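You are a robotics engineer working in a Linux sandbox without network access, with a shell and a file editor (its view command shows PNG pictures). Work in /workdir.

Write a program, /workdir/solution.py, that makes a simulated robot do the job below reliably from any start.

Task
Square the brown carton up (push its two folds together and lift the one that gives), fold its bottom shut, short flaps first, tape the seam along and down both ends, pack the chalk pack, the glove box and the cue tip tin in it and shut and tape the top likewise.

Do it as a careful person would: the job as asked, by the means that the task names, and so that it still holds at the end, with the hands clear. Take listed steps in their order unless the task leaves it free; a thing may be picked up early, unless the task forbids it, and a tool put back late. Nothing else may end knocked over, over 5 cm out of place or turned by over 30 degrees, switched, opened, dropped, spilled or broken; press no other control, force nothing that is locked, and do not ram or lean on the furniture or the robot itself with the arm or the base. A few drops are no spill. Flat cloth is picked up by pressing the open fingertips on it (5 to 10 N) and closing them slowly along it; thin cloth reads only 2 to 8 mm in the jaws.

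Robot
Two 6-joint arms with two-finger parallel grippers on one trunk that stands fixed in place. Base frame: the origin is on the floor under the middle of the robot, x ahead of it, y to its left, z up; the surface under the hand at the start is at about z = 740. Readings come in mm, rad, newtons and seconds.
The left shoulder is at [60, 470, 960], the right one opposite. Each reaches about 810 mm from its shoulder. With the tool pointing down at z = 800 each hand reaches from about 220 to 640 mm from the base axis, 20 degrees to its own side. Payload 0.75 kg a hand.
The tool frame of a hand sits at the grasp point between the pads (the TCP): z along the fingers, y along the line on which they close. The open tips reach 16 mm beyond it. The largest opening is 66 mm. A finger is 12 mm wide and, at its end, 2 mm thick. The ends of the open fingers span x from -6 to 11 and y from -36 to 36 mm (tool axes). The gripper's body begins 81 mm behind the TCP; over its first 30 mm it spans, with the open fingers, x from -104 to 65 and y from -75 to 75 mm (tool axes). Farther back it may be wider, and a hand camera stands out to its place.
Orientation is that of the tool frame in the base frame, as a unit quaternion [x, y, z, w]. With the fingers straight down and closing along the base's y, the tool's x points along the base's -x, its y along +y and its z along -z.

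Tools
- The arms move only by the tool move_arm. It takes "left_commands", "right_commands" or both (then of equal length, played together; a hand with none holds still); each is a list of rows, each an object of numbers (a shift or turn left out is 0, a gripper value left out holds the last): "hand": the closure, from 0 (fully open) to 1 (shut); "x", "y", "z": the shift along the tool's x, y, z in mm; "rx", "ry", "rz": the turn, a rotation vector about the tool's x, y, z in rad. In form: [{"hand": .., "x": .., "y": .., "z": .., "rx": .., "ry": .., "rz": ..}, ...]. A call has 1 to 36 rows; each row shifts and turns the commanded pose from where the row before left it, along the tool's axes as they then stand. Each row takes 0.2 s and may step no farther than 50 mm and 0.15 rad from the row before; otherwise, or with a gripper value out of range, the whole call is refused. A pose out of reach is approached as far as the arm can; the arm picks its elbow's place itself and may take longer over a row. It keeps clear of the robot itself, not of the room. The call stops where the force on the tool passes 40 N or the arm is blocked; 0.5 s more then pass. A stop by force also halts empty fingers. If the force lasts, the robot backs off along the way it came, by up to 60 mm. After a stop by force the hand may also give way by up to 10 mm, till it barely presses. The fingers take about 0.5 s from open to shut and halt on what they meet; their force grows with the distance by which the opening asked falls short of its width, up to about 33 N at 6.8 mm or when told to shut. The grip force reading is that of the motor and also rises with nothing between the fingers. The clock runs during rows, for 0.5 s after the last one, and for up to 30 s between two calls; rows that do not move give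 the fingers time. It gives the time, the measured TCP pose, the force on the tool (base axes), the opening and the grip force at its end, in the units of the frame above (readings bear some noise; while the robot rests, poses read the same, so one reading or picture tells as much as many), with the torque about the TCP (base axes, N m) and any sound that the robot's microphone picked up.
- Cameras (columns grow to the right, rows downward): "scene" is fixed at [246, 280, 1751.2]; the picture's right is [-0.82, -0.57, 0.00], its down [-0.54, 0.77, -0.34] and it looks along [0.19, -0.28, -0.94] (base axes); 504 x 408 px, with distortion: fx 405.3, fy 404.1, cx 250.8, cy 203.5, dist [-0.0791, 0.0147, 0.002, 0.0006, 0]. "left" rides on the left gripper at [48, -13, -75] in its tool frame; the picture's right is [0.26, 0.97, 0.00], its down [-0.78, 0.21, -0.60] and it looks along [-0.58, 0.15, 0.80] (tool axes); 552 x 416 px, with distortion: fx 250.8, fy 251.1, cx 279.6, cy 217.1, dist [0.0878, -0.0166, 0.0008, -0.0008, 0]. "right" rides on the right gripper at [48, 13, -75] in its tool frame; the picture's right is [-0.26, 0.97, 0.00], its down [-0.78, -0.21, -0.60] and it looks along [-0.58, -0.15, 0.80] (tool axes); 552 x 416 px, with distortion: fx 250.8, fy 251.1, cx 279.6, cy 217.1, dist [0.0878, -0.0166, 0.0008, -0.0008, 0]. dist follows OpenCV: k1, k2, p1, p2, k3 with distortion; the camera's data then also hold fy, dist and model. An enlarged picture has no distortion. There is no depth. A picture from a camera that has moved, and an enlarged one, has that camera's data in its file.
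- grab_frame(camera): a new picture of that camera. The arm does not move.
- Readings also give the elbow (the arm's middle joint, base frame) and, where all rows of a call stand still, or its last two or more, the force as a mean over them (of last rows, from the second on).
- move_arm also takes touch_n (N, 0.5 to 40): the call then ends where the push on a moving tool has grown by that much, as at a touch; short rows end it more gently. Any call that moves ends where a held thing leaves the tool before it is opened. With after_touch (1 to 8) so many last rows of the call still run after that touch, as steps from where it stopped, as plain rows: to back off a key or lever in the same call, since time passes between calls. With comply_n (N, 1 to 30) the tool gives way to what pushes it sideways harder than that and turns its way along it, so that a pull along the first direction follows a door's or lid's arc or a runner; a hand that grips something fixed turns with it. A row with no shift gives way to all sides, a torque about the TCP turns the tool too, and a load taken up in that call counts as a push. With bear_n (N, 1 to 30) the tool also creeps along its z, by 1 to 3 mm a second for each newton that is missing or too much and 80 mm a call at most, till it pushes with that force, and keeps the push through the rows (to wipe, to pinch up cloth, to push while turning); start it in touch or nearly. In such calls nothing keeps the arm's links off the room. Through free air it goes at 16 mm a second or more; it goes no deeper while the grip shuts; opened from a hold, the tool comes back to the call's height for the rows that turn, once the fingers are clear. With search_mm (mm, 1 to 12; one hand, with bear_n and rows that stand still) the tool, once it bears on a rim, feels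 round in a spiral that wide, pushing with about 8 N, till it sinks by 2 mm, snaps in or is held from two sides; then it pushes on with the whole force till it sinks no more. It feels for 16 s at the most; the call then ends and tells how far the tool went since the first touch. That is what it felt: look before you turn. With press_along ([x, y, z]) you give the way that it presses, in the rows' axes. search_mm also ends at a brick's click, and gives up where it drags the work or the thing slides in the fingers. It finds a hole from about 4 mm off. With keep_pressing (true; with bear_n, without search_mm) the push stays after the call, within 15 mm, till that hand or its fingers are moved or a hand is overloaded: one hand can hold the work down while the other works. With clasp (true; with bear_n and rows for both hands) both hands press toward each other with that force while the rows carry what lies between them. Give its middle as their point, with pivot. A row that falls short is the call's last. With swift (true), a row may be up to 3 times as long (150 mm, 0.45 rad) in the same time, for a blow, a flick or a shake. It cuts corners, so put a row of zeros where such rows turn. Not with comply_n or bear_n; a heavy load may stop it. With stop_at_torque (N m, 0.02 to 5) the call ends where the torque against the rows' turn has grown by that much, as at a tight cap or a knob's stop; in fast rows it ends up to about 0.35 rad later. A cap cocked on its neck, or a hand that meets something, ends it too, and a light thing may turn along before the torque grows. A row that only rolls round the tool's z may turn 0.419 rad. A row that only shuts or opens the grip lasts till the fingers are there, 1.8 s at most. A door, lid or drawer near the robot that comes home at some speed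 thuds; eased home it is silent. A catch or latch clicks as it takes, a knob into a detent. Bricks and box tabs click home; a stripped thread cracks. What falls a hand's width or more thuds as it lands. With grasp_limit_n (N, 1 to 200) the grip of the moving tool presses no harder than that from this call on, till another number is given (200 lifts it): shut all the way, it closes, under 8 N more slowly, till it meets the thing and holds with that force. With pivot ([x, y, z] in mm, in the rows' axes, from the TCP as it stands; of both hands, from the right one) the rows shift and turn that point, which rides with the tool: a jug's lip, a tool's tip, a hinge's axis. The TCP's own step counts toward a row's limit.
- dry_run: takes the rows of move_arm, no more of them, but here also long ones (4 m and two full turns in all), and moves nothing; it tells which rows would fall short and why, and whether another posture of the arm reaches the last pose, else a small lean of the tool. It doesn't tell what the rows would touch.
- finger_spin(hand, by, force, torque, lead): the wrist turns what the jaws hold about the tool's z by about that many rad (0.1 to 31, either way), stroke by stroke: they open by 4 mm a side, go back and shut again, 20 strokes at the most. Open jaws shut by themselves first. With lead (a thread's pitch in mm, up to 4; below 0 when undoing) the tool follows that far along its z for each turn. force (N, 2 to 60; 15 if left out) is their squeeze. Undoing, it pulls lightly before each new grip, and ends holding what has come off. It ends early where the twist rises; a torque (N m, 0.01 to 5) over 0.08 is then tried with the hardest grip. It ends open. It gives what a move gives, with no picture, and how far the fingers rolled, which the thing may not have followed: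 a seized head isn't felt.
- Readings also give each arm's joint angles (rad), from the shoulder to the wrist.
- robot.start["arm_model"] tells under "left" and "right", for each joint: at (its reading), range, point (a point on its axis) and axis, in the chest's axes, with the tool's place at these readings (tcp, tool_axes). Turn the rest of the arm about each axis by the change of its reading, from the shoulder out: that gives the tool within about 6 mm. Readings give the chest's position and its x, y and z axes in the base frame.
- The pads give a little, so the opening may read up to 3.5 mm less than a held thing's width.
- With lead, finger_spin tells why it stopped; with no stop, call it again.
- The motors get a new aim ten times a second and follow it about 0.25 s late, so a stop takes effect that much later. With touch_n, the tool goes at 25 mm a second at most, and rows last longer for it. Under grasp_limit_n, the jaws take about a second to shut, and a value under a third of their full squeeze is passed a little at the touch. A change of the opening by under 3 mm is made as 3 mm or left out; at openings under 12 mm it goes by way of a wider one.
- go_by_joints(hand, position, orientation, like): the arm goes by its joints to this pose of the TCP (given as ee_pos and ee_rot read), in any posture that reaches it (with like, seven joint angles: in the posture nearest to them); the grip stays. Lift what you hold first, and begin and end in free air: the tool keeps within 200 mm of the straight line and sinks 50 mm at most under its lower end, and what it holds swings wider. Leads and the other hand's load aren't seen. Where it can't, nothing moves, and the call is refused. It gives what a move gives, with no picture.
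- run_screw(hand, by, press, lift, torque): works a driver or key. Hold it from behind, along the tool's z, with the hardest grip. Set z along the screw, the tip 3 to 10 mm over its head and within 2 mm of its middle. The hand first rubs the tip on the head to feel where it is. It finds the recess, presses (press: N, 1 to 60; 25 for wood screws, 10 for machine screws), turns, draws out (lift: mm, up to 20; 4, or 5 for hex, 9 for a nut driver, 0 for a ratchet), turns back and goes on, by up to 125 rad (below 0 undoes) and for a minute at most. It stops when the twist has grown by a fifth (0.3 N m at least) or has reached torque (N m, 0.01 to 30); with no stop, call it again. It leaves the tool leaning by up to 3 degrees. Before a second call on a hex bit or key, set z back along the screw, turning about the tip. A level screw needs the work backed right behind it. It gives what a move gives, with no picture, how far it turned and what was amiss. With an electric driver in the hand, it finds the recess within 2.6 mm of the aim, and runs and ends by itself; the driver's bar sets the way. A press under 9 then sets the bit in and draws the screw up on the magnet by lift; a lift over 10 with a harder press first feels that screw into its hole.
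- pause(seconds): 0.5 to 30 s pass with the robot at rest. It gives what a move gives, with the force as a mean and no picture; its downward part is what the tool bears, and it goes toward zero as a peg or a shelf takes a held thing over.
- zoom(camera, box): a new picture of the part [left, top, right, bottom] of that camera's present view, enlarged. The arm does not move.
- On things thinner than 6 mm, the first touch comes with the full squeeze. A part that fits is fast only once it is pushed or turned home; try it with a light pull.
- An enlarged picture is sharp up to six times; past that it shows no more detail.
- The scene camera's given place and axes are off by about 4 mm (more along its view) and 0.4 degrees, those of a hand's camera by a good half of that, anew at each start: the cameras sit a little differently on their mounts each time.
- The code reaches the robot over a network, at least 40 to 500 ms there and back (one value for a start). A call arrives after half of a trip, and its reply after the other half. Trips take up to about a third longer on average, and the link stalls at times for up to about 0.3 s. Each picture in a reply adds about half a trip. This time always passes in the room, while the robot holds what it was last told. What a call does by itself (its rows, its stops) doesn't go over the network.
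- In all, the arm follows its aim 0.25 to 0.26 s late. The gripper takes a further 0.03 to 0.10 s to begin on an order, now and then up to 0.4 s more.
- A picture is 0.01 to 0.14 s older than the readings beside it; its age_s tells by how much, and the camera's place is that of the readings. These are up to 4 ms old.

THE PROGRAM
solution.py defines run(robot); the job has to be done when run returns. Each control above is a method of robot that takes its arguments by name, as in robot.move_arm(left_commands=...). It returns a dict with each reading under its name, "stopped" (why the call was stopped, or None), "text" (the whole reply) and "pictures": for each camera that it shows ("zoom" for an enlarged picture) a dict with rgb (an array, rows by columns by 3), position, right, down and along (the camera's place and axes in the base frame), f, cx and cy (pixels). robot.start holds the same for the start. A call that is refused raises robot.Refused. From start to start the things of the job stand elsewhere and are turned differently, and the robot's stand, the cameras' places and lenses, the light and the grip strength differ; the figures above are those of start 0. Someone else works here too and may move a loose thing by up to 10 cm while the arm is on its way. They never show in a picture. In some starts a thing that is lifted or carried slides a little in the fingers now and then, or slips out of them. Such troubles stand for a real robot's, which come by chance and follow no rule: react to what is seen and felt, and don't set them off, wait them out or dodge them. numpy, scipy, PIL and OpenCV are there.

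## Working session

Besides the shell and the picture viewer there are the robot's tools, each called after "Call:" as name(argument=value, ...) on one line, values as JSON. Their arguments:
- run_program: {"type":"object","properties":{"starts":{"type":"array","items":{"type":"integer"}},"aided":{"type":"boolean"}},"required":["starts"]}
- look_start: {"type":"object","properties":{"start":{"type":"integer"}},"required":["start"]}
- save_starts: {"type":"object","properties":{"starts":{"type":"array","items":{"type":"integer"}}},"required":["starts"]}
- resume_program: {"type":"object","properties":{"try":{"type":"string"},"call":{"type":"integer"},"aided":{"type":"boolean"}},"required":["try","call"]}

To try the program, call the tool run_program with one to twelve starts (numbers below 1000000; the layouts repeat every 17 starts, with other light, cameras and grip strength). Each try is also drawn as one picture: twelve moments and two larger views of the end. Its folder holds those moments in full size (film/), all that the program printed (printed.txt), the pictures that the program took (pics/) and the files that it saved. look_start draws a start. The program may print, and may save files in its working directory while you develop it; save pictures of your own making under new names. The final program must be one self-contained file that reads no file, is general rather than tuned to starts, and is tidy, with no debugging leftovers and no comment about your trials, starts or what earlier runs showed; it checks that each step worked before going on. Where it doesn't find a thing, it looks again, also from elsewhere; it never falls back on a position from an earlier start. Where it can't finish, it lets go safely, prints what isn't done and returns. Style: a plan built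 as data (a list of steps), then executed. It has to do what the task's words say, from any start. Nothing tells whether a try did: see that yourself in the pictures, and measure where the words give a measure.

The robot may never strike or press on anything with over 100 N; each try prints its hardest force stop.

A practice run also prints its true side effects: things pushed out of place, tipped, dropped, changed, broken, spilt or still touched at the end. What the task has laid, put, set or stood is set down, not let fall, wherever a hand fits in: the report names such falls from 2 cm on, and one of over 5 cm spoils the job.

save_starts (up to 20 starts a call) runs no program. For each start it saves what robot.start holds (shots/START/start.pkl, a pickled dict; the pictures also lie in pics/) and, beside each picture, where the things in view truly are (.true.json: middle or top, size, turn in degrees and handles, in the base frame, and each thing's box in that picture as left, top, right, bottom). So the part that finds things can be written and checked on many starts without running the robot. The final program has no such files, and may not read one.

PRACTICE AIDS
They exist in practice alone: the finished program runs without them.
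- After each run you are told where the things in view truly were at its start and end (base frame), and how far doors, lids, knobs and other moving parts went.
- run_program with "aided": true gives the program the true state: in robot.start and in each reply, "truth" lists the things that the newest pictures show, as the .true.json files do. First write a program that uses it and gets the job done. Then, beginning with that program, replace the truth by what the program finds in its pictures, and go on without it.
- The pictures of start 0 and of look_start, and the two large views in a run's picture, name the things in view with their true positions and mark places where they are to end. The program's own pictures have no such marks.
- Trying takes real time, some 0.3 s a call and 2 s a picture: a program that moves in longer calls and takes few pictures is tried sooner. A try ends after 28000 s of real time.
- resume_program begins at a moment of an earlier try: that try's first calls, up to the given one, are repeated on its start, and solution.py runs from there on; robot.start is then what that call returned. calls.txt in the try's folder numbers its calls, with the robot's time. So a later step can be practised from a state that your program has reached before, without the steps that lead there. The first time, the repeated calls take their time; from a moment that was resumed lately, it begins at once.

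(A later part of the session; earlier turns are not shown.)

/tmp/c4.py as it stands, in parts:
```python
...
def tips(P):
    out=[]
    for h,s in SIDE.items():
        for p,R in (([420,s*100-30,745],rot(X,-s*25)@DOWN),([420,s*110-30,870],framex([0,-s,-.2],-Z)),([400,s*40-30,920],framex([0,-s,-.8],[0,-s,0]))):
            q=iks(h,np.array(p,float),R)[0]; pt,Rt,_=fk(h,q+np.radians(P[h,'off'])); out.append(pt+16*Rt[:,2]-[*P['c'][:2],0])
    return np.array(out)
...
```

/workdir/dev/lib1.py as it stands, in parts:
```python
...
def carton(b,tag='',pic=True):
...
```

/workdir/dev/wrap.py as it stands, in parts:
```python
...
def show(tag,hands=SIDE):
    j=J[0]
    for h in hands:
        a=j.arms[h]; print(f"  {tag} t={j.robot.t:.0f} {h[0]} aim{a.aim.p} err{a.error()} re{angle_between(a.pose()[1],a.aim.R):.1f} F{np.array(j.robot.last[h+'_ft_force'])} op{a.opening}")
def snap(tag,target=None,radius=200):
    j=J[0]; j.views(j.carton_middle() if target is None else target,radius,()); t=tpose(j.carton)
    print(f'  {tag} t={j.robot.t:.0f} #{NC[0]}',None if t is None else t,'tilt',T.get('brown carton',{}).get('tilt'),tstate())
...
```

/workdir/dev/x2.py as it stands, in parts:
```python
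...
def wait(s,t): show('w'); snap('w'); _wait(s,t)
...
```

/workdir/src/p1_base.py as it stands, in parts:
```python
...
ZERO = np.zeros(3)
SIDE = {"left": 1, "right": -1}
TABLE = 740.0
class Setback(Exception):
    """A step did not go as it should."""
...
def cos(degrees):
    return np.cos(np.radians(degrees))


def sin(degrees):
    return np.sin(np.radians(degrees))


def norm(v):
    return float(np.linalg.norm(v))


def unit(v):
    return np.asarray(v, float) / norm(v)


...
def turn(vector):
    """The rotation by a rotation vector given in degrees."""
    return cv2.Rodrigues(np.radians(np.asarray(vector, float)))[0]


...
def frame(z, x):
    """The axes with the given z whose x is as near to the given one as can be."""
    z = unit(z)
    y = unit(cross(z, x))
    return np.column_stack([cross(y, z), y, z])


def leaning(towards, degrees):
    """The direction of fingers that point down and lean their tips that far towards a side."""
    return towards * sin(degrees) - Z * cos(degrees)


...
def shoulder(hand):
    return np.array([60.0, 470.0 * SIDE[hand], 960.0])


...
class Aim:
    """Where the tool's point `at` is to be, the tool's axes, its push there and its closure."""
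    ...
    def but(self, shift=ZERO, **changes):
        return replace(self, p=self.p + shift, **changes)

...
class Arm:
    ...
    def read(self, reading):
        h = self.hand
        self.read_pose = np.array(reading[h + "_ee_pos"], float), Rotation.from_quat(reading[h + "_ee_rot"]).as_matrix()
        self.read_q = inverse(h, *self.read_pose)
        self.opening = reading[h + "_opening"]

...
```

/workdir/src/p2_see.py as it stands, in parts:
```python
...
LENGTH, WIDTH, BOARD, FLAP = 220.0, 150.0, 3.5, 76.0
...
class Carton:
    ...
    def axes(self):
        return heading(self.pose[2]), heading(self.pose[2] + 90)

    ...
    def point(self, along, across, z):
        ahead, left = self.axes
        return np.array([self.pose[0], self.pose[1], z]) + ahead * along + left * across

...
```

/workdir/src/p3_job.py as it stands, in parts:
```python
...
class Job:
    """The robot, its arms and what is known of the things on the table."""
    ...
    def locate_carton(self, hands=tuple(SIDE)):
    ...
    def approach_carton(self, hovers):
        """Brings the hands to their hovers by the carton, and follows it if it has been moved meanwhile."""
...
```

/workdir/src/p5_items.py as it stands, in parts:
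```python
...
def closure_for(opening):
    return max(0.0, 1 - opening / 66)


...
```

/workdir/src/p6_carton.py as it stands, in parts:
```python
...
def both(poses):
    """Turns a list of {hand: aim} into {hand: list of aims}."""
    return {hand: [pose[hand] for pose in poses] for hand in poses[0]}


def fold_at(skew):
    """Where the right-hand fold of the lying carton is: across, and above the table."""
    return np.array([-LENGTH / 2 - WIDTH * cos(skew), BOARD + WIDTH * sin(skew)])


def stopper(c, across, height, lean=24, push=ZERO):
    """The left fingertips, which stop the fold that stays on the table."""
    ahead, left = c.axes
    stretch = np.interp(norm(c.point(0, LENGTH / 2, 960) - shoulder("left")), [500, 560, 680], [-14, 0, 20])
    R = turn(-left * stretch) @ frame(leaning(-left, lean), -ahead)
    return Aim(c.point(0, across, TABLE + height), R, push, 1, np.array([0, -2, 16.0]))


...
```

```bash
cd /workdir; cat src/p5_items.py src/p6_carton.py src/p9_plan.py
```

```text
# ---------------------------------------------------------------- loose things

ITEMS = (TIN, GLOVE, CHALK)
PACKING_POSE = np.array([400.0, -20, 0])
PACKING_TILT = 28
FLOOR = 2 * BOARD

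Grasp = namedtuple("Grasp", "aim way tilt roll along")


def closure_for(opening):
    return max(0.0, 1 - opening / 66)


def body_of(name, pose):
    """A plain box round a loose thing."""
    size = KINDS[name].size
    return on_table(Boxes.of(drum((0, 0, 12), 25.5, 24, 4) if name == TIN else block((0, 0, size[2] / 2), size)), pose)


def grasp_on(name, pose, way, tilt, roll=0, along=0):
    """A grasp across a thing, the fingertips leaning along it in the direction `way`, the camera below."""
    ahead, size = heading(way), KINDS[name].size
    height = max(size[2] - 6, 23) + 28 * sin(abs(roll))
    p = np.array([pose[0], pose[1], TABLE + height]) + ahead * along
    R = turn(ahead * roll) @ frame(leaning(ahead, tilt), -ahead)
    return Grasp(Aim(p, R, grip=closure_for(size[1] + 16)), way, tilt, roll, along)


def backed(aim, distance):
    return aim.but(-aim.R[:, 2] * distance)


def grasp_room(job, name, aim, carton):
    """How freely the left hand gets to a grasp and away: the least of joint margin and clearance."""
    arm = job.arms["left"]
    ease = arm.ease([backed(aim, 100), aim, aim.but(Z * 40), backed(aim.but(Z * 40), 70)])
    if ease < 0:
        return ease
    points = aim.p + HAND_POINTS @ aim.R.T
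    sweep = np.vstack([points, points + Z * 40] + [points - aim.R[:, 2] * d for d in (15, 50, 100)])
    others = [body_of(other, job.things[other]) for other in ITEMS if other != name and other not in job.packed]
    return min([ease, room_left(points[4:], TABLE, max(630, aim.p[0] + 50)), carton.distance(sweep) - 6]
               + [other.distance(sweep) for other in others])


def ways_along(name, pose):
    return range(0, 360, 15) if name == TIN else (pose[2], pose[2] + 180)


def packing_grasp(job, name, pose, carton):
    """The grasp by which a thing lying there can go straight into the carton, or None."""
    grasps = [grasp_on(name, pose, way, PACKING_TILT, 0, 0 if name == TIN else 16) for way in ways_along(name, pose)]
    rooms = [min(grasp_room(job, name, g.aim, carton), 12) - abs(wrap(g.way + 50)) / 100 for g in grasps]
    return grasps[int(np.argmax(rooms))] if max(rooms) > 3 else None


def shifting_grasp(job, name, pose, carton):
    """The plainest grasp that reaches a thing, or None."""
    reach = -(KINDS[name].size[0] / 2 - 26)
    grasps = [grasp_on(name, pose, way, tilt, roll, along) for way in ways_along(name, pose)
              for tilt in (10, 20, 30, 40, 50) for roll in ((0,) if name == TIN else (0, 8, -8, 16, -16, 24, -24))
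              for along in {0, reach}]
    grasps.sort(key=lambda g: abs(g.tilt - 20) / 2 + abs(g.roll) - g.along / 2 + abs(wrap(g.way + 40)) / 20)
    for least in (5, 1):
        for grasp in grasps:
            if grasp_room(job, name, grasp.aim, carton) > least:
                return grasp
    return None


def holds(job, hand, width):
    return width - 7 < job.arms[hand].opening < width + 4


def pick_up(job, name, choose):
    """Takes a thing with the left hand after a last look from close by; gives the grasp, or None if there is none."""
    for _ in range(5):
        pose = job.things[name]
        grasp = choose(job, name, pose, job.carton.shape())
        if grasp is None:
            return None
        job.travel(left=backed(grasp.aim, 100))
        seen = find_thing(job.views(grasp.aim.p, 130, ["left"]), name, pose)
        if seen is None:
            job.locate([name], "left")
            continue
        seen[2] = pose[2] + wrap(seen[2] - pose[2], 180)
        job.things[name] = seen
        if norm(seen - pose) > 10:
            continue
        grasp = grasp_on(name, seen, grasp.way + seen[2] - pose[2], *grasp[2:])
        job.move((25, 8), 1, left=[backed(grasp.aim, 35), grasp.aim])
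        job.grip("left", 1, grasp_limit_n=25)
        if holds(job, "left", KINDS[name].size[1]):
            job.arms["left"].weight = 0.6
            job.arms["left"].carried = (body_of(name, seen).corners().reshape(-1, 3) - grasp.aim.p) @ grasp.aim.R
            job.held["left"] = name
            lifted = grasp.aim.but(Z * 40, grip=1)
            job.move((10, 20), left=[lifted, backed(lifted, 70)])
            if holds(job, "left", KINDS[name].size[1]):
                return grasp
        release(job, "left", 66)
        job.withdraw()
        job.locate([name], "left")
    raise Setback(f"the {name} could not be taken")


def release(job, hand, opening):
    arm = job.arms[hand]
    job.held.pop(hand, None)
    arm.weight, arm.carried = 0.0, np.zeros((0, 3))
    job.grip(hand, closure_for(opening))


def in_the_way(job, name, pose):
    """Whether a thing lies where the carton is to be squared, turned and packed."""
    corners = body_of(name, pose).corners().reshape(-1, 3)
    near_fold = job.carton.stance == LYING and any(abs(a) < 110 and b < 175 for a, b in map(job.carton.local, corners))
    return near_fold or ((corners[:, 0] < 600) & (corners[:, 1] < 165)).any()


def open_carton():
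    return Carton(UPRIGHT, PACKING_POSE, flaps=(-35, 0, -35, 0)).shape()


def lies_ready(job, name, pose):
    return not in_the_way(job, name, pose) and packing_grasp(job, name, pose, open_carton()) is not None


def free_spot(job, name, grasp):
    """The nearest handy place for a thing held so, and the aim that sets it down there."""
    others = [body_of(other, job.things[other]) for other in ITEMS if other != name and other not in job.packed]
    spots = [np.array([x, y, way]) for x in range(310, 531, 30) for y in range(220, 431, 30) for way in (-60, -30, 0, -90)]
    spots.sort(key=lambda s: norm(s[:2] - job.things[name][:2]) + abs(wrap(s[2] - grasp.way)))
    for gap in (45, 25):
        for spot in spots:
            corners = body_of(name, spot).corners().reshape(-1, 3)
            outline = np.vstack([corners, (corners + np.roll(corners, 2, 0)) / 2, (corners + np.roll(corners, 4, 0)) / 2])
            if all(other.distance(outline) > gap for other in others) and lies_ready(job, name, spot):
                aim = grasp_on(name, spot, spot[2], grasp.tilt, 0, grasp.along).aim.but(Z * 20 * sin(abs(grasp.roll)), grip=1)
                if grasp_room(job, name, aim, job.carton.shape()) > 3:
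                    return spot.astype(float), aim
    raise Setback(f"there is no room to put the {name} aside")


def put_aside(job, name):
    """Moves a thing to a handy place; False if it cannot be grasped where it lies."""
    grasp = pick_up(job, name, shifting_grasp)
    if grasp is None:
        return False
    spot, aim = free_spot(job, name, grasp)
    job.travel(left=backed(aim.but(Z * 40), 70))
    job.move((20, 10, 4), 1, left=[aim.but(Z * 40), aim.but(Z * 10), aim.but(-Z * 3)])
    release(job, "left", KINDS[name].size[1] + 16)
    job.move((10, 25), left=[backed(aim.but(grip=None), 35), backed(aim.but(grip=None), 100)])
    job.things[name] = spot
    return True


def clear_work_area(job):
    """Puts aside the things that lie in the way or out of easy reach."""
    for _ in range(6):
        job.locate(ITEMS, "left")
        awkward = [name for name in ITEMS if not lies_ready(job, name, job.things[name])]
        if not awkward:
            return
        awkward.sort(key=lambda name: norm(job.things[name][:2] - shoulder("left")[:2]))
        if not any(put_aside(job, name) for name in awkward):
            raise Setback("out of reach: " + ", ".join(awkward))
    raise Setback("the work area does not get clear")


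# ---------------------------------------------------------------- squaring and turning the carton

FOLDING_POSE = np.array([410.0, -30, 90])
TAPING_POSE = np.array([395.0, -95, 20])


def both(poses):
    """Turns a list of {hand: aim} into {hand: list of aims}."""
    return {hand: [pose[hand] for pose in poses] for hand in poses[0]}


def fold_at(skew):
    """Where the right-hand fold of the lying carton is: across, and above the table."""
    return np.array([-LENGTH / 2 - WIDTH * cos(skew), BOARD + WIDTH * sin(skew)])


def stopper(c, across, height, lean=24, push=ZERO):
    """The left fingertips, which stop the fold that stays on the table."""
    ahead, left = c.axes
    stretch = np.interp(norm(c.point(0, LENGTH / 2, 960) - shoulder("left")), [500, 560, 680], [-14, 0, 20])
    R = turn(-left * stretch) @ frame(leaning(-left, lean), -ahead)
    return Aim(c.point(0, across, TABLE + height), R, push, 1, np.array([0, -2, 16.0]))


def lifter(c, place, push=ZERO):
    """The right fingertips, which push and lift the fold that gives."""
    _, left = c.axes
    return Aim(c.point(0, place[0], TABLE + place[1]), frame(leaning(left, 30), -left), push, 0.5, np.array([-5, 0, 15.0]))


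def square(job):
    """Pushes the folds together, lifts the free one and bends it past square so that it springs back to square."""
    c = job.locate_carton()
    if abs(c.skew - 90) < 5:
        return
    c = job.approach_carton(lambda c: {"left": stopper(c, 122, 60), "right": lifter(c, fold_at(c.skew) + (-15, 55))})
    ahead, left = c.axes
    job.move((12, 6), left=[stopper(c, 120, 0), stopper(c, 110, 1, push=-left * 2)],
             right=[lifter(c, fold_at(c.skew) + (-15, 0)), lifter(c, fold_at(c.skew), left * 2)])
    path = []
    for skew in [c.skew] + [a for a in (6, 10, 15, 20, 30, 45, 60, 70, 80) if a > c.skew]:
        line = unit(stopper(c, 110, BOARD).p - lifter(c, fold_at(skew)).p) * np.interp(skew, [10, 20, 45, 70], [15, 12, 6, 4])
        path.append({"left": stopper(c, 110, 1, 24 + skew / 8, -left * (line @ left)), "right": lifter(c, fold_at(skew), line)})
    job.move(9, **both(path))

    def bent(skew):
        return lifter(c, fold_at(skew), leaning(left, max(0, 25 - (skew - 80) / 1.5)) * np.interp(skew, [90, 135], [9, 5]))

    job.move(6, right=bent(85))
    job.move(25, left=[stopper(c, 120, 40, 30), stopper(c, 160, 150, 30), stopper(c, 220, 200, 20)])
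    job.move(10, right=[bent(skew) for skew in (95, 105, 115, 125, 135)])
    job.wait(10)
    job.move((15, 15, 10, 15, 35), right=[lifter(c, fold_at(skew), -Z * push) for skew, push in ((120, 3), (105, 2), (92, 0))]
             + [lifter(c, (-135, 185)), lifter(c, (-220, 230))])
    job.carton = replace(c, skew=90.0)
    if abs(job.locate_carton().skew - 90) > 5:
        raise Setback(f"the carton stands at {job.carton.skew:.0f} degrees")


@dataclass
class Tumble:
    """A turn of the carton about the line between two hands that clasp it."""
    start: np.ndarray
    end: np.ndarray
    half: float
    above: float
    roll: float
    angle: float
    tilts: tuple
    height: object

    def hands(self, t, gap=0.0, push=0.0, lift=0.0):
        x, y, yaw = self.start + (self.end - self.start) * t
        swivel = turn(Z * yaw)
        R = swivel @ turn(Y * self.angle * t)
        middle = np.array([x, y, TABLE + self.height(t) + lift])
        return {hand: Aim(middle + R @ [0, s * (self.half + gap), self.above],
                          swivel @ turn(X * s * np.interp(t, [0, 0.5, 1], self.tilts))
                          @ turn(Y * (self.roll + self.angle * t)) @ frame(-s * Y, -Z),
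                          -s * push * R[:, 1], 0.25, Z * 16) for hand, s in SIDE.items()}

    def hovers(self):
        return self.hands(0, 45, lift=50)

    def perform(self, job, push):
        job.move((25, 8, 8), **both([self.hands(0, 22), self.hands(0), self.hands(0, push=push)]))
        job.move(20, **both([self.hands(t, push=push, lift=12) for t in np.linspace(0, 1, int(abs(self.angle) / 7) + 1)]))
        job.move((5, 8, 10, 35), **both([self.hands(1, push=push, lift=-2), self.hands(1, lift=-2), self.hands(1, 25),
                                         self.hands(1, 70, lift=60)]))


def onto_its_top(c):
    return Tumble(c.pose, FOLDING_POSE - [0, 0, 90], LENGTH / 2 + BOARD, 15, 10, 90, (12, 6, 0),
                  lambda t: 127 * sin(90 * t) + 78.5 * cos(90 * t))


def onto_its_bottom(c):
    return Tumble(np.array([*c.pose[:2], wrap(c.pose[2], 180)]), PACKING_POSE, WIDTH / 2 + BOARD, -15, 190, -180, (22, 22, 25),
                  lambda t: max(114 * sin(180 * t) + depth * cos(180 * t) for depth in (MIDDLE[INVERTED], -MIDDLE[UPRIGHT])))


def tumble(job, plan, result):
    """Clasps the carton between both hands and turns it over into the stance of `result`."""
    job.locate_carton()
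    if job.carton.stance == result.stance:
        return
    plan(job.approach_carton(lambda c: plan(c).hovers())).perform(job, 5)
    job.carton = replace(result)
    job.locate_carton()


def swing_path(c, pose, side, sense):
    """The aims of a hand that pinches a long flap (side -1 or 1) and draws the carton round to a pose."""
    angle = c.flaps[1 + side]
    path = []
    for t in np.linspace(0, 1, int(abs(pose[2] - c.pose[2]) / 7) + 2):
        now = replace(c, pose=c.pose + (pose - c.pose) * t)
        ahead, left = now.axes
        up = Z * cos(angle) - left * side * sin(angle)
        path.append(Aim(now.point(0, side * (WIDTH + BOARD) / 2, c.crease) + up * 57, frame(-up, ahead * sense)))
    return path


def best_swing(job, c, pose):
    options = [(hand, target, swing_path(c, target, side, sense)) for hand in SIDE for side in (1, -1) for sense in (1, -1)
               for target in (np.array([*pose[:2], pose[2] + half]) for half in range(-720, 721, 180))
               if abs(target[2] - c.pose[2]) < 130]

    def merit(option):
        hand, target, path = option
        ease = job.arms[hand].ease([backed(path[0], 55)] + path + [backed(path[-1], 55)])
        return min(ease, 10) - abs(target[2] - c.pose[2]) / 100

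    return max(options, key=merit)


def swing(job, pose):
    """Draws the standing carton round to a pose by one of its long flaps."""
    for _ in range(3):
        c = job.locate_carton()
        if norm(c.pose[:2] - pose[:2]) < 14 and abs(wrap(c.pose[2] - pose[2], 180)) < 4.5:
            return

        def hovers(c):
            hand, _, path = best_swing(job, c, pose)
            return {hand: backed(path[0], 55).but(grip=0.3)}

        hand, target, path = best_swing(job, job.approach_carton(hovers), pose)
        job.move(15, **{hand: path[0]})
        job.grip(hand, 1, 3, grasp_limit_n=200)
        job.move(12, **{hand: [aim.but(Z * 2) for aim in path[1:]]})
        job.grip(hand, 0.3, 3)
        job.move(20, **{hand: backed(path[-1], 55)})
        job.carton = replace(job.carton, pose=target)
    raise Setback("the carton does not come round")


# ---------------------------------------------------------------- flaps

def facing(c, direction):
    """The same carton with its heading reversed, if need be, so that it runs along a direction."""
    if c.axes[0] @ direction > 0:
        return c
    return replace(c, pose=np.array([*c.pose[:2], wrap(c.pose[2] + 180)]), flaps=c.flaps[2:] + c.flaps[:2])


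def on_flap(crease, out, angle, radius, off):
    """A point off a flap's outer face, and that face's normal."""
    normal = out * cos(angle) + Z * sin(angle)
    return crease + radius * (Z * cos(angle) - out * sin(angle)) + normal * (BOARD / 2 + off), normal


def short_flap_tips(c, angles, radius=45, off=0, effort=1):
    ahead, left = c.axes
    aims = {}
    for (hand, s), angle in zip(SIDE.items(), np.broadcast_to(angles, 2)):
        out = ahead * s
        p, normal = on_flap(c.point(s * (LENGTH + BOARD) / 2, -3, c.crease - LONG_CREASE + SHORT_CREASE), out, angle, radius, off)
        R = frame(leaning(-out, np.interp(angle, [0, 90, 140], [50, 25, 1])), -out) @ turn(Z * 55 * s)
        push = -normal * effort * np.interp(angle, [0, 50, 130, 155], [0, 3, 4.5, 7])
        aims[hand] = Aim(p, R, push, 1, np.array([np.interp(angle, [0, 60], [5, -5]), 0, 16]))
    return aims


def fold_short_flaps(job):
    """Bends both short flaps far into the carton, so that they spring back to level."""
    job.carton = facing(job.carton, Y)

    def start(c):
        return np.minimum([c.flaps[1], c.flaps[3]], 60) - 5

    c = job.approach_carton(lambda c: short_flap_tips(c, start(c), 55, 40))
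    job.move(12, **both([short_flap_tips(c, angles) for angles in np.linspace(start(c), 155, 14)]))
    job.wait(5)
    job.move((15,) * 5 + (30,), **both([short_flap_tips(c, angle, effort=(angle - 80) / 100) for angle in np.linspace(145, 80, 5)]
                                       + [short_flap_tips(c, 45, 110, 60, 0)]))
    job.carton = replace(c, flaps=(c.flaps[0], 88, c.flaps[2], 88))
    if min(job.locate_carton().flaps[1::2]) < 68:
        raise Setback("a short flap still stands up")


def long_flap_tips(c, angles, radius=55, off=0, effort=1):
    aims = {}
    for (hand, s), angle in zip(SIDE.items(), np.broadcast_to(angles, 2)):
        out = c.axes[1] * s
        p, normal = on_flap(c.point(0, s * (WIDTH + BOARD) / 2, c.crease), out, angle, radius, off)
        R = frame(leaning(-out, np.interp(angle, [-30, 0, 90], [75, 65, 50])), -out)
        push = -normal * effort * np.interp(angle, [-30, 0, 50, 80, 92], [0, 1, 4, 6, 9])
        aims[hand] = Aim(p, R, push, 0.5, np.array([np.interp(angle, [0, 40], [5, -5]), 0, 16]))
    return aims


def fold_long_flaps(job):
    """Presses both long flaps down flat, so that they stay well over and one hand can shut them."""
    job.carton = facing(job.carton, X)

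    def start(c):
        return np.array([c.flaps[2], c.flaps[0]]) - 5

    c = job.approach_carton(lambda c: long_flap_tips(c, start(c), 60, 50))
    first = np.linspace(start(c), max(start(c).max(), 10), 4)
    job.move(10, **both([long_flap_tips(c, angles) for angles in [*first, *np.linspace(first[-1], 92, 10)]]))
    job.wait(8)
    job.move((15, 15, 15, 30), **both([long_flap_tips(c, angle, effort=(angle - 50) / 60) for angle in (80, 65, 50)]
                                      + [long_flap_tips(c, 50, 70, 60, 0)]))
    job.carton = replace(c, flaps=(50, 88, 50, 88))
    if min(job.locate_carton().flaps[0::2]) < 40:
        raise Setback("a long flap springs back too far")


def spreading_tips(c, angle, lift=0.0):
    aims = {}
    for hand, s in SIDE.items():
        out = c.axes[1] * s
        p, normal = on_flap(c.point(0, s * (WIDTH + BOARD) / 2, c.crease), out, angle, 50, -BOARD)
        push = normal * np.interp(angle, [-55, -20, 0], [4, 3, 0])
        aims[hand] = Aim(p + Z * lift, frame(leaning(-out, 20), -out), push, 1, np.array([-6, 0, 14.0]))
    return aims


def spread_long_flaps(job):
    """Bends the long flaps outwards to make room for the hand."""
    job.carton = facing(job.carton, X)
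    c = job.approach_carton(lambda c: spreading_tips(c, 16, 70))
    job.move((15, 8), **both([spreading_tips(c, angle) for angle in np.linspace(16, -58, 9)]))
    job.wait(5)
    job.move((12, 12, 25), **both([spreading_tips(c, -30), spreading_tips(c, -5), spreading_tips(c, -5, 80)]))
    job.carton = replace(c, flaps=(-30, c.flaps[1], -30, c.flaps[3]))
    if max(job.locate_carton().flaps[0::2]) > -20:
        raise Setback("a long flap does not stay spread")


# ---------------------------------------------------------------- the plan

Step = namedtuple("Step", "title action arguments")

PLAN = [Step(title, action, arguments) for title, action, *arguments in (
    ("learn how the arms and cameras are misread", calibrate),
    ("clear the work area", clear_work_area),
    ("square the carton up", square),
    ("stand it bottom up", tumble, onto_its_top, Carton(INVERTED, FOLDING_POSE)),
    ("fold the bottom's short flaps", fold_short_flaps),
    ("turn the seam to the tape gun's hand", swing, TAPING_POSE),
    ("fold the bottom's long flaps", fold_long_flaps),
)]
ATTEMPTS = 4


def carry_out(job, step):
    for _ in range(ATTEMPTS):
        try:
            step.action(job, *step.arguments)
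            return True
        except Setback as setback:
            print(f"Setback in '{step.title}': {setback}")
            recover(job)
    return False


def run(robot):
    job = Job(robot)
    for i, step in enumerate(PLAN):
        if not carry_out(job, step):
            give_up(job)
            print("Not done: " + "; ".join(s.title for s in PLAN[i:]))
            return
    print("The carton is packed and taped.")
```

```bash
cd /workdir; cat dev/wrap.py dev/x2.py dev/off.py; cat tools/mk.sh tools/lg.sh tools/res.py
```

```text
# ======================= dev wrapper
import pickle, base64, io, time, zlib, traceback
np.set_printoptions(precision=1, suppress=True, linewidth=220)
_log=open('log.txt','a'); T={}; J=[None]; NC=[0]
def print(*a): _log.write(' '.join(str(x) for x in a)+'\n'); _log.flush()
class Proxy:
    def __init__(s,r): s._r=r; s.start=r.start; s.Refused=r.Refused; s.t=r.start.get('clock',0); s.last=r.start
    def __getattr__(s,n):
        f=getattr(s._r,n)
        def g(**k):
            r=f(**k); NC[0]+=1; s.t=r.get('clock',s.t)
            if 'left_ee_pos' in r: s.last=r
            if r.get('truth'):
                for t in r['truth']: T[t['name']]=dict(t,n=NC[0])
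            for key in r:
                if 'sound' in key and r[key]: print('  SOUND',s.t,str(r[key])[:100])
            if r.get('stopped'): print('  STOP',s.t,r['stopped'][:250])
            return r
        return g
class _P(pickle.Pickler):
    def persistent_id(s,o):
        if isinstance(o,Proxy): return 'robot'
        if isinstance(o,View): return 'none'
        if isinstance(o,type) and globals().get(o.__name__) is o: return 'c'+o.__name__
class _U(pickle.Unpickler):
    def persistent_load(s,i): return s.robot if i=='robot' else None if i=='none' else globals()[i[1:]]
def dump(job,i):
    b=io.BytesIO(); _P(b).dump(job); open('states.txt','a').write(f'{i} {NC[0]} {job.robot.t} {base64.b64encode(zlib.compress(b.getvalue())).decode()}\n')
def tstate():
    s=''; c=T.get('brown carton'); n=max([t['n'] for t in T.values()]+[0])
    for k,t in sorted(T.items(),key=lambda v:v[0].split()[::-1]):
        if 'now' in t and t['n']>=n-3 and abs(t['now'])>0.9:
            w=k.split()[2:]; s+=f" {''.join(x[0] if x!='bottom' else 'B' for x in w[:-1])}{'W' if w[-1]=='wall' else ''}={t['now']:.0f}"
    return s
def tpose(c):
    n=max([t['n'] for t in T.values()]+[0]); g=lambda k:T[k] if k in T and T[k]['n']>=n-3 else None
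    f=g('brown carton')
    if not f: return None
    if c.stance==LYING: return np.array([*f['centre'][:2],c.pose[2]+wrap(f['yaw']+90-c.pose[2],180)])
    yaw=c.pose[2]+wrap(f['yaw']-c.pose[2],180); w=heading(yaw+90); p=np.array(f['centre'],float); p=p+w*76.75*np.sign((c.point(0,0,0)-p)@w)
    return np.array([p[0],p[1],yaw])
def show(tag,hands=SIDE):
    j=J[0]
    for h in hands:
        a=j.arms[h]; print(f"  {tag} t={j.robot.t:.0f} {h[0]} aim{a.aim.p} err{a.error()} re{angle_between(a.pose()[1],a.aim.R):.1f} F{np.array(j.robot.last[h+'_ft_force'])} op{a.opening}")
def snap(tag,target=None,radius=200):
    j=J[0]; j.views(j.carton_middle() if target is None else target,radius,()); t=tpose(j.carton)
    print(f'  {tag} t={j.robot.t:.0f} #{NC[0]}',None if t is None else t,'tilt',T.get('brown carton',{}).get('tilt'),tstate())
_refine=refine; LASTFIT=[None]
def refine(*a,**k): LASTFIT[0]=_refine(*a,**k); return LASTFIT[0]
def fs(): f=LASTFIT[0]; return f'n{f.edges} s{f.share:.2f} d{f.doubt[:3].max():.1f}' if f else ''
_find_carton=find_carton
def find_carton(views,e):
    c=_find_carton(views,e); x=LASTFIT[0].x; t=tpose(e.given(x))
    print(f'  carton #{NC[0]}',x,fs(),'' if c else 'REJECT','err',None if t is None else x[:3]-t,tstate()); return c
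_find_thing=find_thing
def find_thing(views,name,*a,**k):
    LASTFIT[0]=None; x=_find_thing(views,name,*a,**k); t=T.get('red tape gun' if name==GUN else name)
    print(f'  {name} #{NC[0]}',x,fs(),'err',None if x is None or t is None else np.r_[x[:2]-t['centre'][:2],wrap(x[2]-t['yaw'],KINDS[name].period or 1e-6)],'' if x is not None else t and t['centre']); return x
_fit_trims=fit_trims
def fit_trims(views,m,c):
    r=_fit_trims(views,m,c); t=tpose(c); print('  trims',len(views),f'res {r[2]:.2f}','err',None if t is None else r[0]-t,r[1]['left'][6:],r[1]['right'][6:]); return r
import json
_view=Job.view
def view(s,camera,box=None):
    v=_view(s,camera,box); open('views.txt','a').write(json.dumps([NC[0],camera,np.median(s.greys[camera] or [np.full(3,135.)],0).tolist(),None if v.joints is None else v.joints.tolist(),v.C.tolist(),v.R.tolist()])+'\n'); return v
Job.view=view
FIRST,LAST=0,99
def run(robot):
    px=Proxy(robot); first=0
    if robot.start.get('clock',0)>0:
        first,NC[0],_,b=RESUME; u=_U(io.BytesIO(zlib.decompress(base64.b64decode(b)))); u.robot=px; job=u.load(); job.view('scene')
    else: job=Job(px)
    J[0]=job
    for i,step in list(enumerate(PLAN))[first:LAST+1]:
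        dump(job,i); print(f'== {i} {step.title} t={px.t:.0f} #{NC[0]}')
        try: ok=carry_out(job,step) if RETRY else step.action(job,*step.arguments) or True
        except Exception: print(traceback.format_exc()[-700:]); return
        if not ok: print('GAVE UP'); give_up(job); return
    dump(job,i+1); print(f'== end t={px.t:.0f} #{NC[0]}')
RETRY=False
_grip=Job.grip
def grip(s,hand,closure,*a,**k):
    if closure==1: show('pre',[hand])
    _grip(s,hand,closure,*a,**k)
    if closure==1: print('  gripped',s.arms[hand].opening)
Job.grip=grip
_wait=Job.wait
def wait(s,t): show('w'); snap('w'); _wait(s,t)
Job.wait=wait
import pickle,json,glob,time,sys,base64,zlib,io
exec(''.join(open(f).read() for f in sorted(glob.glob('/workdir/src/p*.py'))))
np.set_printoptions(precision=2,suppress=True,linewidth=200)
def loadpic(f):
    d=json.load(open(f[:-4]+'.json')); d={k:(np.array(v) if isinstance(v,list) else v) for k,v in d.items()}
    d['rgb']=cv2.imread(f)[...,::-1].copy(); return d
class _U(pickle.Unpickler):
    def persistent_load(s,i): return None if i in('robot','none') else globals()[i[1:]]
def state(run,n):
    L=[l.split() for l in open(f'/workdir/runs/{run}/states.txt') if int(l.split()[0])==n][-1]
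    return _U(io.BytesIO(zlib.decompress(base64.b64decode(L[3])))).load()
def getviews(run,calls=None):
    out={}
    L=open(f'/workdir/runs/{run}/views.txt').readlines(); F=sorted(glob.glob(f'/workdir/runs/{run}/pics/*.png'),key=lambda g:int(g.split('/')[-1].split('_')[0]))[-len(L):]
    for l,f in zip(L,F):
        n,cam,white,q,C,R=json.loads(l)
        if calls is not None and n not in calls: continue
        v=View(cam,loadpic(f),np.array(white),None if q is None else np.array(q)); v.C,v.R=np.array(C),np.array(R); out[n]=v
    return out
def draw(v,shapes,colour=None,size=None):
    im=np.clip(v.rgb[...,::-1]*140,0,255).astype(np.uint8).copy()
    for sh in shapes:
        for b in v.project(sh.corners()): cv2.polylines(im,[np.round(cv2.convexHull(b.astype(np.float32))*8).astype(np.int32)],True,(255,255,0),1,cv2.LINE_AA,3)
    if colour is not None:
        m=v.vote(colour); im[m>0.5]=im[m>0.5]//2+np.array([0,0,127],np.uint8)
    return cv2.resize(im,size or (504,400))
def sheet(ims,n=3):
    ims=list(ims)
    while len(ims)%n: ims.append(np.zeros_like(ims[0]))
    cv2.imwrite('/tmp/m1.png',np.vstack([np.hstack(ims[i:i+n]) for i in range(0,len(ims),n)]))
#!/bin/bash
# mk.sh [python lines appended]
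cd /workdir; cat src/p*.py dev/wrap.py dev/resume.py > solution.py; for l in "$@"; do if [ -f "$l" ]; then cat "$l"; else echo "$l"; fi >> solution.py; done; python3 -c "import ast;ast.parse(open('solution.py').read())"
#!/bin/bash
# lg.sh [grep pattern] [width] : logs of the last run call
cd /workdir; n=$(ls runs | tail -1 | cut -c1-3); date +%T
for d in runs/${n}_*; do echo "--- $d"; grep -E "${1:-.}" $d/log.txt | sed -E 's/ +/ /g; s/\[ /[/g; s/\. / /g; s/\.\]/]/g' | cut -c1-${2:-170}; done
import sys,glob
d=glob.glob(f'/workdir/runs/{sys.argv[1]}*')[0]; n=int(sys.argv[2])
L=[l.split() for l in open(d+'/states.txt') if int(l.split()[0])==n][-1]
open('/workdir/dev/resume.py','w').write(f'RESUME=({n},{L[1]},{L[2]},{L[3]!r})\n')
print(d,'call',L[1],'t',L[2],[l.strip()[:60] for l in open(d+'/calls.txt') if l.split()[0]==L[1]])
```

```bash
cd /workdir; cat dev/steps1.py | cut -c1-220; cat dev/gun1.py | cut -c1-220
```

```text
def square(b,wait=10):
    b.pic('scene'); o,ex,ey=cframe(b)
    P=lambda y,z,x=0:o+ex*x+ey*y+Z*z
    L=lambda y,z,lean,F=(0,0,0):W(P(y,z),rot(ex,-lean)@framex(-Z,-ex),F,1,(0,-2,16))
    Rr=lambda y,z,F=(0,0,0):W(P(y,z),rot(ex,30)@framex(-Z,-ey),F,0.5,(-5,0,15))
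    fold=lambda a:np.array([-110-150*cos(a),3.5+150*sin(a)])
    b.go(left=[L(120,60,24),L(120,0,24),L(110,1,24,-ey*2)],right=[Rr(-275,60),Rr(-275,8.7),Rr(*fold(2),ey*2)],step=[35,12,6])
    l=[];r=[]
    for a in (2,6,10,15,20,30,45,60,70,80):
        d=unit(P(110,3.5)-P(*fold(a))); F=np.interp(a,[10,20,45,70],[15,12,6,4])
        l.append(L(110,1,24+a/8,-ey*F*d[1])); r.append(Rr(*fold(a),d*F))
    b.go(left=l,right=r,step=9); carton(b,'80')
    N=lambda a:rot(ex,max(0,25-(a-80)/1.5))@(-Z*np.interp(a,[90,135],[9,5]))
    b.go(right=Rr(*fold(85),N(85)),step=6); b.go(left=[L(120,40,30),L(160,150,30),L(330,200,0)])
    b.go(right=[Rr(*fold(a),N(a)) for a in np.linspace(85,135,6)[1:]],step=10); carton(b,'top')
    b.take(b.r.pause(seconds=wait))
    b.go(right=[Rr(*fold(a),-Z*f) for a,f in ((120,3),(105,2),(92,0))]+[Rr(-135,185),Rr(-220,230)],step=[15,15,10,15,35]); carton(b,'FREE')
def tilt_pose(h,n,pair,tau):
    return rot(pair,tau)@frame(n,pair)
def clasp_turn(b,c0,yaw0,half,up,roll0,tau,turn,c1,yaw1,lift,F=5):
    def hands(c,yaw,t,gap,f):
        Rc=rot(Z,yaw)@rot(Y,turn*t); out={}
        for h,s in SIDE.items():
            R=rot(Y,roll0+turn*t)@framex(-s*Y,-Z); R=rot(Z,yaw)@rot(X,s*np.interp(t,[0,.5,1],tau))@R
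            out[h]=W(c+Rc@[0,s*(half+gap),up],R,Rc@Y*-s*f,0.25,(0,0,16))
        return out
    pre=hands(c0+Z*70,yaw0,0,45,0)
    b.goq(**{h:(pre[h],np.radians([-20*s,44,110,-100*s,80,100*s if roll0<90 else -20*s])) for h,s in SIDE.items()})
    seq=[hands(c0,yaw0,0,25,0),hands(c0,yaw0,0,0,0),hands(c0,yaw0,0,0,F)]
    b.go(**{h:[v[h] for v in seq] for h in SIDE},step=[25,8,8]); b.show('clasp'); carton(b,'clasp'); b.zoom_at(c0,280)
    seq=[]
    for t in np.linspace(0,1,int(abs(turn)/7)+1):
        c=c0+(c1-c0)*t; c[2]=lift(t)+12
        seq.append(hands(c,yaw0+(yaw1-yaw0)*t,t,0,F))
    b.go(**{h:[v[h] for v in seq] for h in SIDE},step=20); b.show('turned'); carton(b,'turned'); b.zoom_at(c1,280)
    seq=[hands(c1-Z*2,yaw1,1,0,F),hands(c1-Z*2,yaw1,1,0,0),hands(c1,yaw1,1,25,0),hands(c1+Z*60,yaw1,1,70,0)]
    b.go(**{h:[v[h] for v in seq] for h in SIDE},step=[5,8,10,35]); carton(b,'down'); b.zoom_at(c1,280)
def flip1(b):
    b.pic('scene'); o,ex,ey=cframe(b); yaw=np.degrees(np.arctan2(ex[1],ex[0]))
    clasp_turn(b,o+Z*78.5,yaw,113.5,15,10,(12,6,0),90,np.array([410,-30,867.]),0,lambda t:740+127*sin(90*t)+78.5*cos(90*t))
def stand(b):
    b.pic('scene'); T=b.truth; c=T['brown carton']; a=c['yaw']
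    l=np.array([-cos(a),-sin(a),0]); w=np.cross(l,Z)
    f=np.array(c['centre'],float)
    others=[np.array(T[k]['centre'],float) for k in ('brown carton left wall','brown carton right wall') if k in T]
    o=np.mean(others,0) if len(others)==2 else f+w*76.75*np.sign((others[0]-f)@w)
    if l[1]+l[0]<0: l=-l
    return o,l
def yaw(b,c1):
    o,l=stand(b); w=np.cross(l,Z); a0=np.degrees(np.arctan2(l[1],l[0]))
    def at(t,z,g=None,out=0):
        Rc=rot(Z,a0+(180-a0)*t); c=o+(c1-o)*t; p=c+Rc@Y*(76.75+out); p[2]=z
        return W(p,Rc@framex(-Z,X),g=g)
    b.go(left=W([380,250,1020],b.aim['left'].R)); b.goq(right=at(0,1025,0.3)); b.go(right=at(0,975),step=15)
    b.grip('right',1,3); carton(b,'pinched'); b.show('p',['right'])
    b.go(right=[at(t,977) for t in np.linspace(0,1,16)[1:]],step=15); carton(b,'yawed'); b.show('p',['right'])
    b.go(right=[at(1,977,0.3),at(1,977,0.3),at(1,1030)],step=20); carton(b,'free')
def short_flaps(b,o,l,zc):
    o=o.copy(); o[2]=zc; w=np.cross(l,Z)
    def tip(h,phi,r=45,off=0,f=1):
        s=SIDE[h]; n=l*s; tl=np.interp(phi,[0,90,140],[50,25,1]); nrm=n*cos(phi)+Z*sin(phi)
        p=o+n*(110-r*sin(phi))+Z*r*cos(phi)+nrm*(3.5+off)-w*3
        return W(p,framex(-n*sin(tl)-Z*cos(tl),-n)@rot(Z,55*s),-nrm*f*np.interp(phi,[0,50,130,155],[0,3,4.5,7]),1,(np.interp(phi,[0,60],[5,-5]),0,16))
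    b.go(**{h:b.aim[h].but(Z*60) for h in SIDE}); b.goq(**{h:tip(h,0,55,40) for h in SIDE})
    b.go(**{h:[tip(h,a) for a in np.linspace(0,155,14)] for h in SIDE},step=12); carton(b,'over'); b.show('')
    b.take(b.r.pause(seconds=5))
    b.go(**{h:[tip(h,a,f=(a-80)/100) for a in np.linspace(145,80,5)]+[tip(h,45,110,60,0)] for h in SIDE},step=[15]*5+[30]); carton(b,'free')
def long_flaps(b,o,l,zc):
    o=o.copy(); o[2]=zc; w=np.cross(Z,l)
    def tip(h,phi,r=55,off=0,f=1):
        s=SIDE[h]; n=w*s; tl=np.interp(phi,[0,90],[65,50]); nrm=n*cos(phi)+Z*sin(phi)
        p=o+n*(75-r*sin(phi))+Z*r*cos(phi)+nrm*(3.5+off)
        return W(p,framex(-n*sin(tl)-Z*cos(tl),-n),-nrm*f*np.interp(phi,[0,50,80,90],[0,4,4,6]),0.5,(np.interp(phi,[0,40],[5,-5]),0,16))
    b.goq(**{h:tip(h,0,60,50) for h in SIDE})
    for a0,a1 in ((0,15),(15,45),(45,90)):
        b.go(**{h:[tip(h,a) for a in np.linspace(a0,a1,5)] for h in SIDE},step=10); carton(b,f'long{a1}'); b.show('')
    b.take(b.r.pause(seconds=5)); b.zoom_at(o,200)
    b.go(**{h:[tip(h,a,f=(a-50)/50) for a in (80,65,50)]+[tip(h,50,70,60,0)] for h in SIDE},step=[15]*3+[30]); carton(b,'free')
ROLLER=np.array([-182,-32.5,33.5]); GUN=np.array([[-cos(12),0,sin(12)],[0,1,0],[-sin(12),0,-cos(12)]]).T
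def gun_pose(p,l,lean,F=(0,0,0)):
    u=-Z*cos(lean)+l*sin(lean); w=np.cross(l,Z); Rg=np.column_stack([u,np.cross(w,u),w])
    return W(p,Rg@GUN.T,F,1,ROLLER)
def pick_gun(b):
    b.pic('scene'); g=b.truth['red tape gun']; a=g['yaw']; u=np.array([cos(a),sin(a),0]); v=np.cross(Z,u)
    b.mem['gun']=G=np.array(g['centre'],float)-42*u-17*v; R=frame(-Z,v); b.mem['gunR']=R
    b.goq(right=W(G+Z*170,R,g=0.2)); b.go(right=[W(G+Z*30,R),W(G-Z*3,R)],step=[35,10]); b.grip('right',1,5)
    b.load['right']=(4.0,np.array([-50,15,5.]))
    b.go(right=[W(G+Z*60,R),W(G+Z*260,R)],step=[10,25]); gun(b,'lift')
def gun_tool(b):
    b.pic('scene'); g=b.truth['red tape gun']; p,R=b.pose('right')
    c=R.T@(np.array(g['centre'])-p); h=R.T@(np.array(g['handles'][0])-p); d=c-h
    dl=np.degrees(np.arctan2(d[2],-d[0]))+1.4; sw=np.degrees(np.arcsin(d[1]/np.linalg.norm(d)))-10.5
    G=np.array([[-cos(dl),0,sin(dl)],[0,1,0],[-sin(dl),0,-cos(dl)]]).T
    G=G@rot(Z,sw); b.mem['G']=G; b.mem['roller']=c+G@[142,-51,0]
    print(f'gun droop {dl:.1f} swing {sw:.1f} roller',b.mem['roller'],'op',b.last['right_opening'])
def gp(b,p,l,lean,F=(0,0,0)):
    u=-Z*cos(lean)+l*sin(lean); w=np.cross(l,Z); Rg=np.column_stack([u,np.cross(w,u),w])
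    return W(p,Rg@b.mem['G'].T,F,1,b.mem['roller'])
def names(b): print([k for k in b.truth if 'carton' not in k or 'tape' in k])
```

```bash
cd /workdir; cat dev/e19.py | cut -c1-220; cat dev/t8.py | cut -c1-200; ls runs | tail -12
```

```text
def run(robot):
    b=Bot(robot); carton(b)
    o,l=stand(b); o[2]=920.5; w=np.cross(Z,l)
    P=lambda s,z,y=0:o+l*s+Z*z+w*y
    def st(t,c=None):
        b.show(t,['right']); gun_tool(b)
        if c is not None: b.zoom_at(c,110)
    a=b.aim['left']; b.go(left=a.but(-Z*6,F=-Z*20-w*1)); b.show('left',['left'])
    b.go(right=[gp(b,P(-150,-20),l,65),gp(b,P(-125.5,-12),l,65),gp(b,P(-125.5,-12),l,65,l*7)],step=[15,6,6]); st('on',P(-110,-20))
    b.go(right=gp(b,P(-125.5,-35),l,65,l*7),step=5); st('mid',P(-110,-20))
    b.go(right=gp(b,P(-125.5,-65),l,65,l*7),step=5); st('down',P(-110,-20))
    b.go(right=gp(b,P(-145,-65),l,65),step=5); st('off',P(-110,-20))
    b.go(right=gp(b,P(-175,-65),l,65),step=5); st('off2',P(-110,-20))
    b.go(right=gp(b,P(-205,-40),l,60),step=5); st('off3',P(-110,-20)); carton(b)
exec(open('dev/off.py').read())
st=pickle.load(open('shots/0/start.pkl','rb'))
class R: start=st
job=Job(R); A=job.arms
def e(poses): return {h:(round(A[h].ease(p)),np.degrees(A[h].joints_for(p[0])).round(),np.degrees(A[h].joints_for(p[-1])).round()) for h,p in both(poses).items()}
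def e0(poses): return [round(A[h].ease(p)) for h,p in both(poses).items()]
import re
for s in range(17):
    T={t['name']:t for t in json.load(open(f'shots/{s}/pics/000_scene.true.json'))['things']}
    for cam in SIDE: T={**{t['name']:t for t in json.load(open(f'shots/{s}/pics/000_{cam}.true.json'))['things']},**T}
    t=T['brown carton inside']; a=t['yaw']+90; o=np.array(t['top'])+44.5*heading(a); c=job.carton=Carton(LYING,np.array([o[0],o[1],a]),2.)
    sq=e0([{'left':stopper(c,122,60),'right':lifter(c,fold_at(2)+(-15,55))}]+[{'left':stopper(c,110,1,24+min(k,80)/8),'right':lifter(c,fold_at(k))} for k in (2,20,45,80,110,135)]+[{'left':stopper(c,16
    tb=onto_its_top(c); f1=e0([tb.hovers()]+[tb.hands(t,lift=12) for t in np.linspace(0,1,10)]+[tb.hands(1,70,lift=60)])
    job.things={n:np.array([*T[n]['centre'][:2],T[n]['yaw']]) for n in ITEMS if n in T}; out=[]; t0=time.time()
    if len(job.things)==3:
      for k in range(4):
        aw=sorted([n for n in ITEMS if not lies_ready(job,n,job.things[n])],key=lambda name: norm(job.things[name][:2] - shoulder("left")[:2]))
        for n in aw:
            g=shifting_grasp(job,n,job.things[n],c.shape())
            if g: sp,aim=free_spot(job,n,g); out.append(f'{n[:3]}{job.things[n].astype(int)} t{g.tilt} r{g.roll} a{g.along:.0f}>{sp.astype(int)}'); job.things[n]=sp; break
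            else: out.append(n+' NONE')
    print(s,c.pose.round(),sq,f1,len(job.things),*out,round(time.time()-t0,1))
for st_ in (INVERTED,UPRIGHT):
    c=Carton(st_,FOLDING_POSE); print('short',e0([short_flap_tips(c,-5,55,40)]+[short_flap_tips(c,a) for a in range(0,156,15)]+[short_flap_tips(c,45,110,60)]))
    c=Carton(st_,TAPING_POSE); a0=-35 if st_==UPRIGHT else -5; print('long',e0([long_flap_tips(c,a0,60,50)]+[long_flap_tips(c,a) for a in range(a0,93,12)]+[long_flap_tips(c,50,70,60)]))
    fl=(a0+5,0,a0+5,0)
    for p0,p1 in ((FOLDING_POSE,TAPING_POSE),(PACKING_POSE,FOLDING_POSE)):
        h,t,p=best_swing(job,Carton(st_,p0,flaps=fl),p1); print('swing',h,t,A[h].ease([backed(p[0],55)]+p+[backed(p[-1],55)]),p[0].p,p[-1].p,p[0].R[:,0])
tb=onto_its_bottom(Carton(INVERTED,TAPING_POSE)); print('flip2',e([tb.hovers()]+[tb.hands(t,lift=12) for t in np.linspace(0,1,20)]+[tb.hands(1,70,lift=60)]))
c=Carton(UPRIGHT,PACKING_POSE); print('spread',e([spreading_tips(c,16,70)]+[spreading_tips(c,a) for a in (16,0,-30,-58)]))
029_start8
030_start8
031_start0
031_start12
031_start5
032_start12
032_start14
032_start2
032_start7
033_start14
033_start15
033_start7
```

```bash
cd /workdir; python3 - <<'EOF'
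s=open('src/p6_carton.py').read()
a=s.index('def fold_at(skew)'); b=s.index('@dataclass\nclass Tumble')
new='''def stopper(c, across, height, lean=24, push=ZERO):
    """The left fingertips, which stop the fold that stays on the table."""
    ahead, left = c.axes
    stretch = np.interp(norm(c.point(0, LENGTH / 2, 960) - shoulder("left")), [500, 560, 680], [-14, 0, 20])
    R = turn(-left * stretch) @ frame(leaning(-left, lean), -ahead)
    return Aim(c.point(0, across, TABLE + height), R, push, 1, np.array([0, -2, 16.0]))


def lifter(c, skew, push=ZERO):
    """The half open right fingers, with the fold that gives nested between their tips."""
    ahead, left = c.axes
    lean, opening = np.interp(skew, [20, 85, 95, 135], [25, 40, 40, 22]), np.interp(skew, [20, 60], [36, 24])
    top = opening * min(1 / cos(lean), cos(lean) + sin(lean) * cos(skew) / sin(max(skew, 1)))
    at = np.array([2, opening / 2 - top * cos(lean), max(16 - top * sin(lean), 11 - skew)])
    outer = (left * -sin(skew) + Z * (1 - cos(skew))) / max(sin(skew), 1e-3) * BOARD * (skew > 45)
    p = c.point(0, -LENGTH / 2 - WIDTH * cos(skew), TABLE + BOARD + WIDTH * sin(skew))
    return Aim(p + (Z - left * (1 + cos(skew)) / max(sin(skew), 1)) * BOARD * min(skew / 45, 1), frame(leaning(left, lean), -ahead), push, closure_for(opening), at)


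def square(job):
    """Pushes the folds together, lifts the free one and bends it past square so that it springs back to square."""
    c = job.locate_carton()
    if abs(c.skew - 90) < 5:
        return
    c = job.approach_carton(lambda c: {"left": stopper(c, 122, 60), "right": lifter(c, c.skew).but(Z * 55 - c.axes[1] * 15)})
    _, left = c.axes
    job.move((12, 6), left=[stopper(c, 120, 0), stopper(c, 110, 1, push=-left * 2)],
             right=[lifter(c, c.skew).but(-left * 15), lifter(c, c.skew, left * 2)])
    path = []
    for skew in [c.skew] + [a for a in (6, 10, 15, 20, 30, 45, 60, 70, 80, 88) if a > c.skew]:
        line = unit(stopper(c, 110, BOARD).p - lifter(c, skew).p) * np.interp(skew, [10, 20, 45, 70], [15, 12, 7, 5])
        path.append({"left": stopper(c, 110, 1, 24 + skew / 5, -left * (line @ left) * min(1, (100 - skew) / 30)),
                     "right": lifter(c, skew, line - Z * np.interp(skew, [45, 88], [0, 11]))})
    job.move(9, **both(path))
    job.move(25, left=[stopper(c, 125, 40, 40), stopper(c, 170, 150, 30), stopper(c, 220, 200, 20)])
    job.move(10, right=[lifter(c, skew, left * side - Z * down) for skew, side, down in
                        ((95, 3.5, 14), (105, 2.5, 12), (115, 1.5, 9), (125, 0.5, 7), (135, 0, 6))])
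    job.wait(10)
    job.move((15, 15, 10, 15, 35), right=[lifter(c, skew, -Z * down) for skew, down in ((120, 3), (105, 2), (92, 0))]
             + [lifter(c, 88).but(Z * up - left * up) for up in (30, 80)])
    job.carton = replace(c, skew=90.0)
    if abs(job.locate_carton().skew - 90) > 5:
        raise Setback(f"the carton stands at {job.carton.skew:.0f} degrees")


'''
new=new.replace('''    outer = (left * -sin(skew) + Z * (1 - cos(skew))) / max(sin(skew), 1e-3) * BOARD * (skew > 45)
    p = c.point(0, -LENGTH / 2 - WIDTH * cos(skew), TABLE + BOARD + WIDTH * sin(skew))
    return Aim(p + (Z - left * (1 + cos(skew)) / max(sin(skew), 1)) * BOARD * min(skew / 45, 1), frame(leaning(left, lean), -ahead), push, closure_for(opening), at)
''','''    fold = c.point(0, -LENGTH / 2 - WIDTH * cos(skew), TABLE + BOARD + WIDTH * sin(skew))
    outside = (Z - left * (1 + cos(skew))) * BOARD * min(skew / 60, 1)
    return Aim(fold + outside, frame(leaning(left, lean), -ahead), push, closure_for(opening), at)
''')
open('src/p6_carton.py','w').write(s[:a]+new+s[b:])
EOF
cat > dev/x3.py <<'EOF'
_move=Job.move
VERB=set()
def move(s,*a,**k):
    _move(s,*a,**k)
    import inspect
    f=inspect.stack()[1].function
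    if f in VERB: show(f,[h for h in SIDE if h in k]); snap(f)
Job.move=move
EOF
tools/mk.sh dev/x2.py dev/x3.py "VERB={'square','perform','fold_short_flaps','swing','fold_long_flaps'}"
python3 tools/res.py 033_start14 2; python3 tools/res.py 033_start14 2 >/dev/null; tools/mk.sh dev/x2.py dev/x3.py "VERB={'square','perform','fold_short_flaps','swing','fold_long_flaps'}"; grep == runs/033_start1[45]/log.txt
```

```text
/workdir/runs/033_start14 call 109 t 163.9 ['109 164.1 s grab_frame']
runs/033_start14/log.txt:== 0 learn how the arms and cameras are misread t=0 #0
runs/033_start14/log.txt:== 1 clear the work area t=119 #80
runs/033_start14/log.txt:== 2 square the carton up t=164 #109
runs/033_start15/log.txt:== 0 learn how the arms and cameras are misread t=0 #0
runs/033_start15/log.txt:== 1 clear the work area t=130 #81
```

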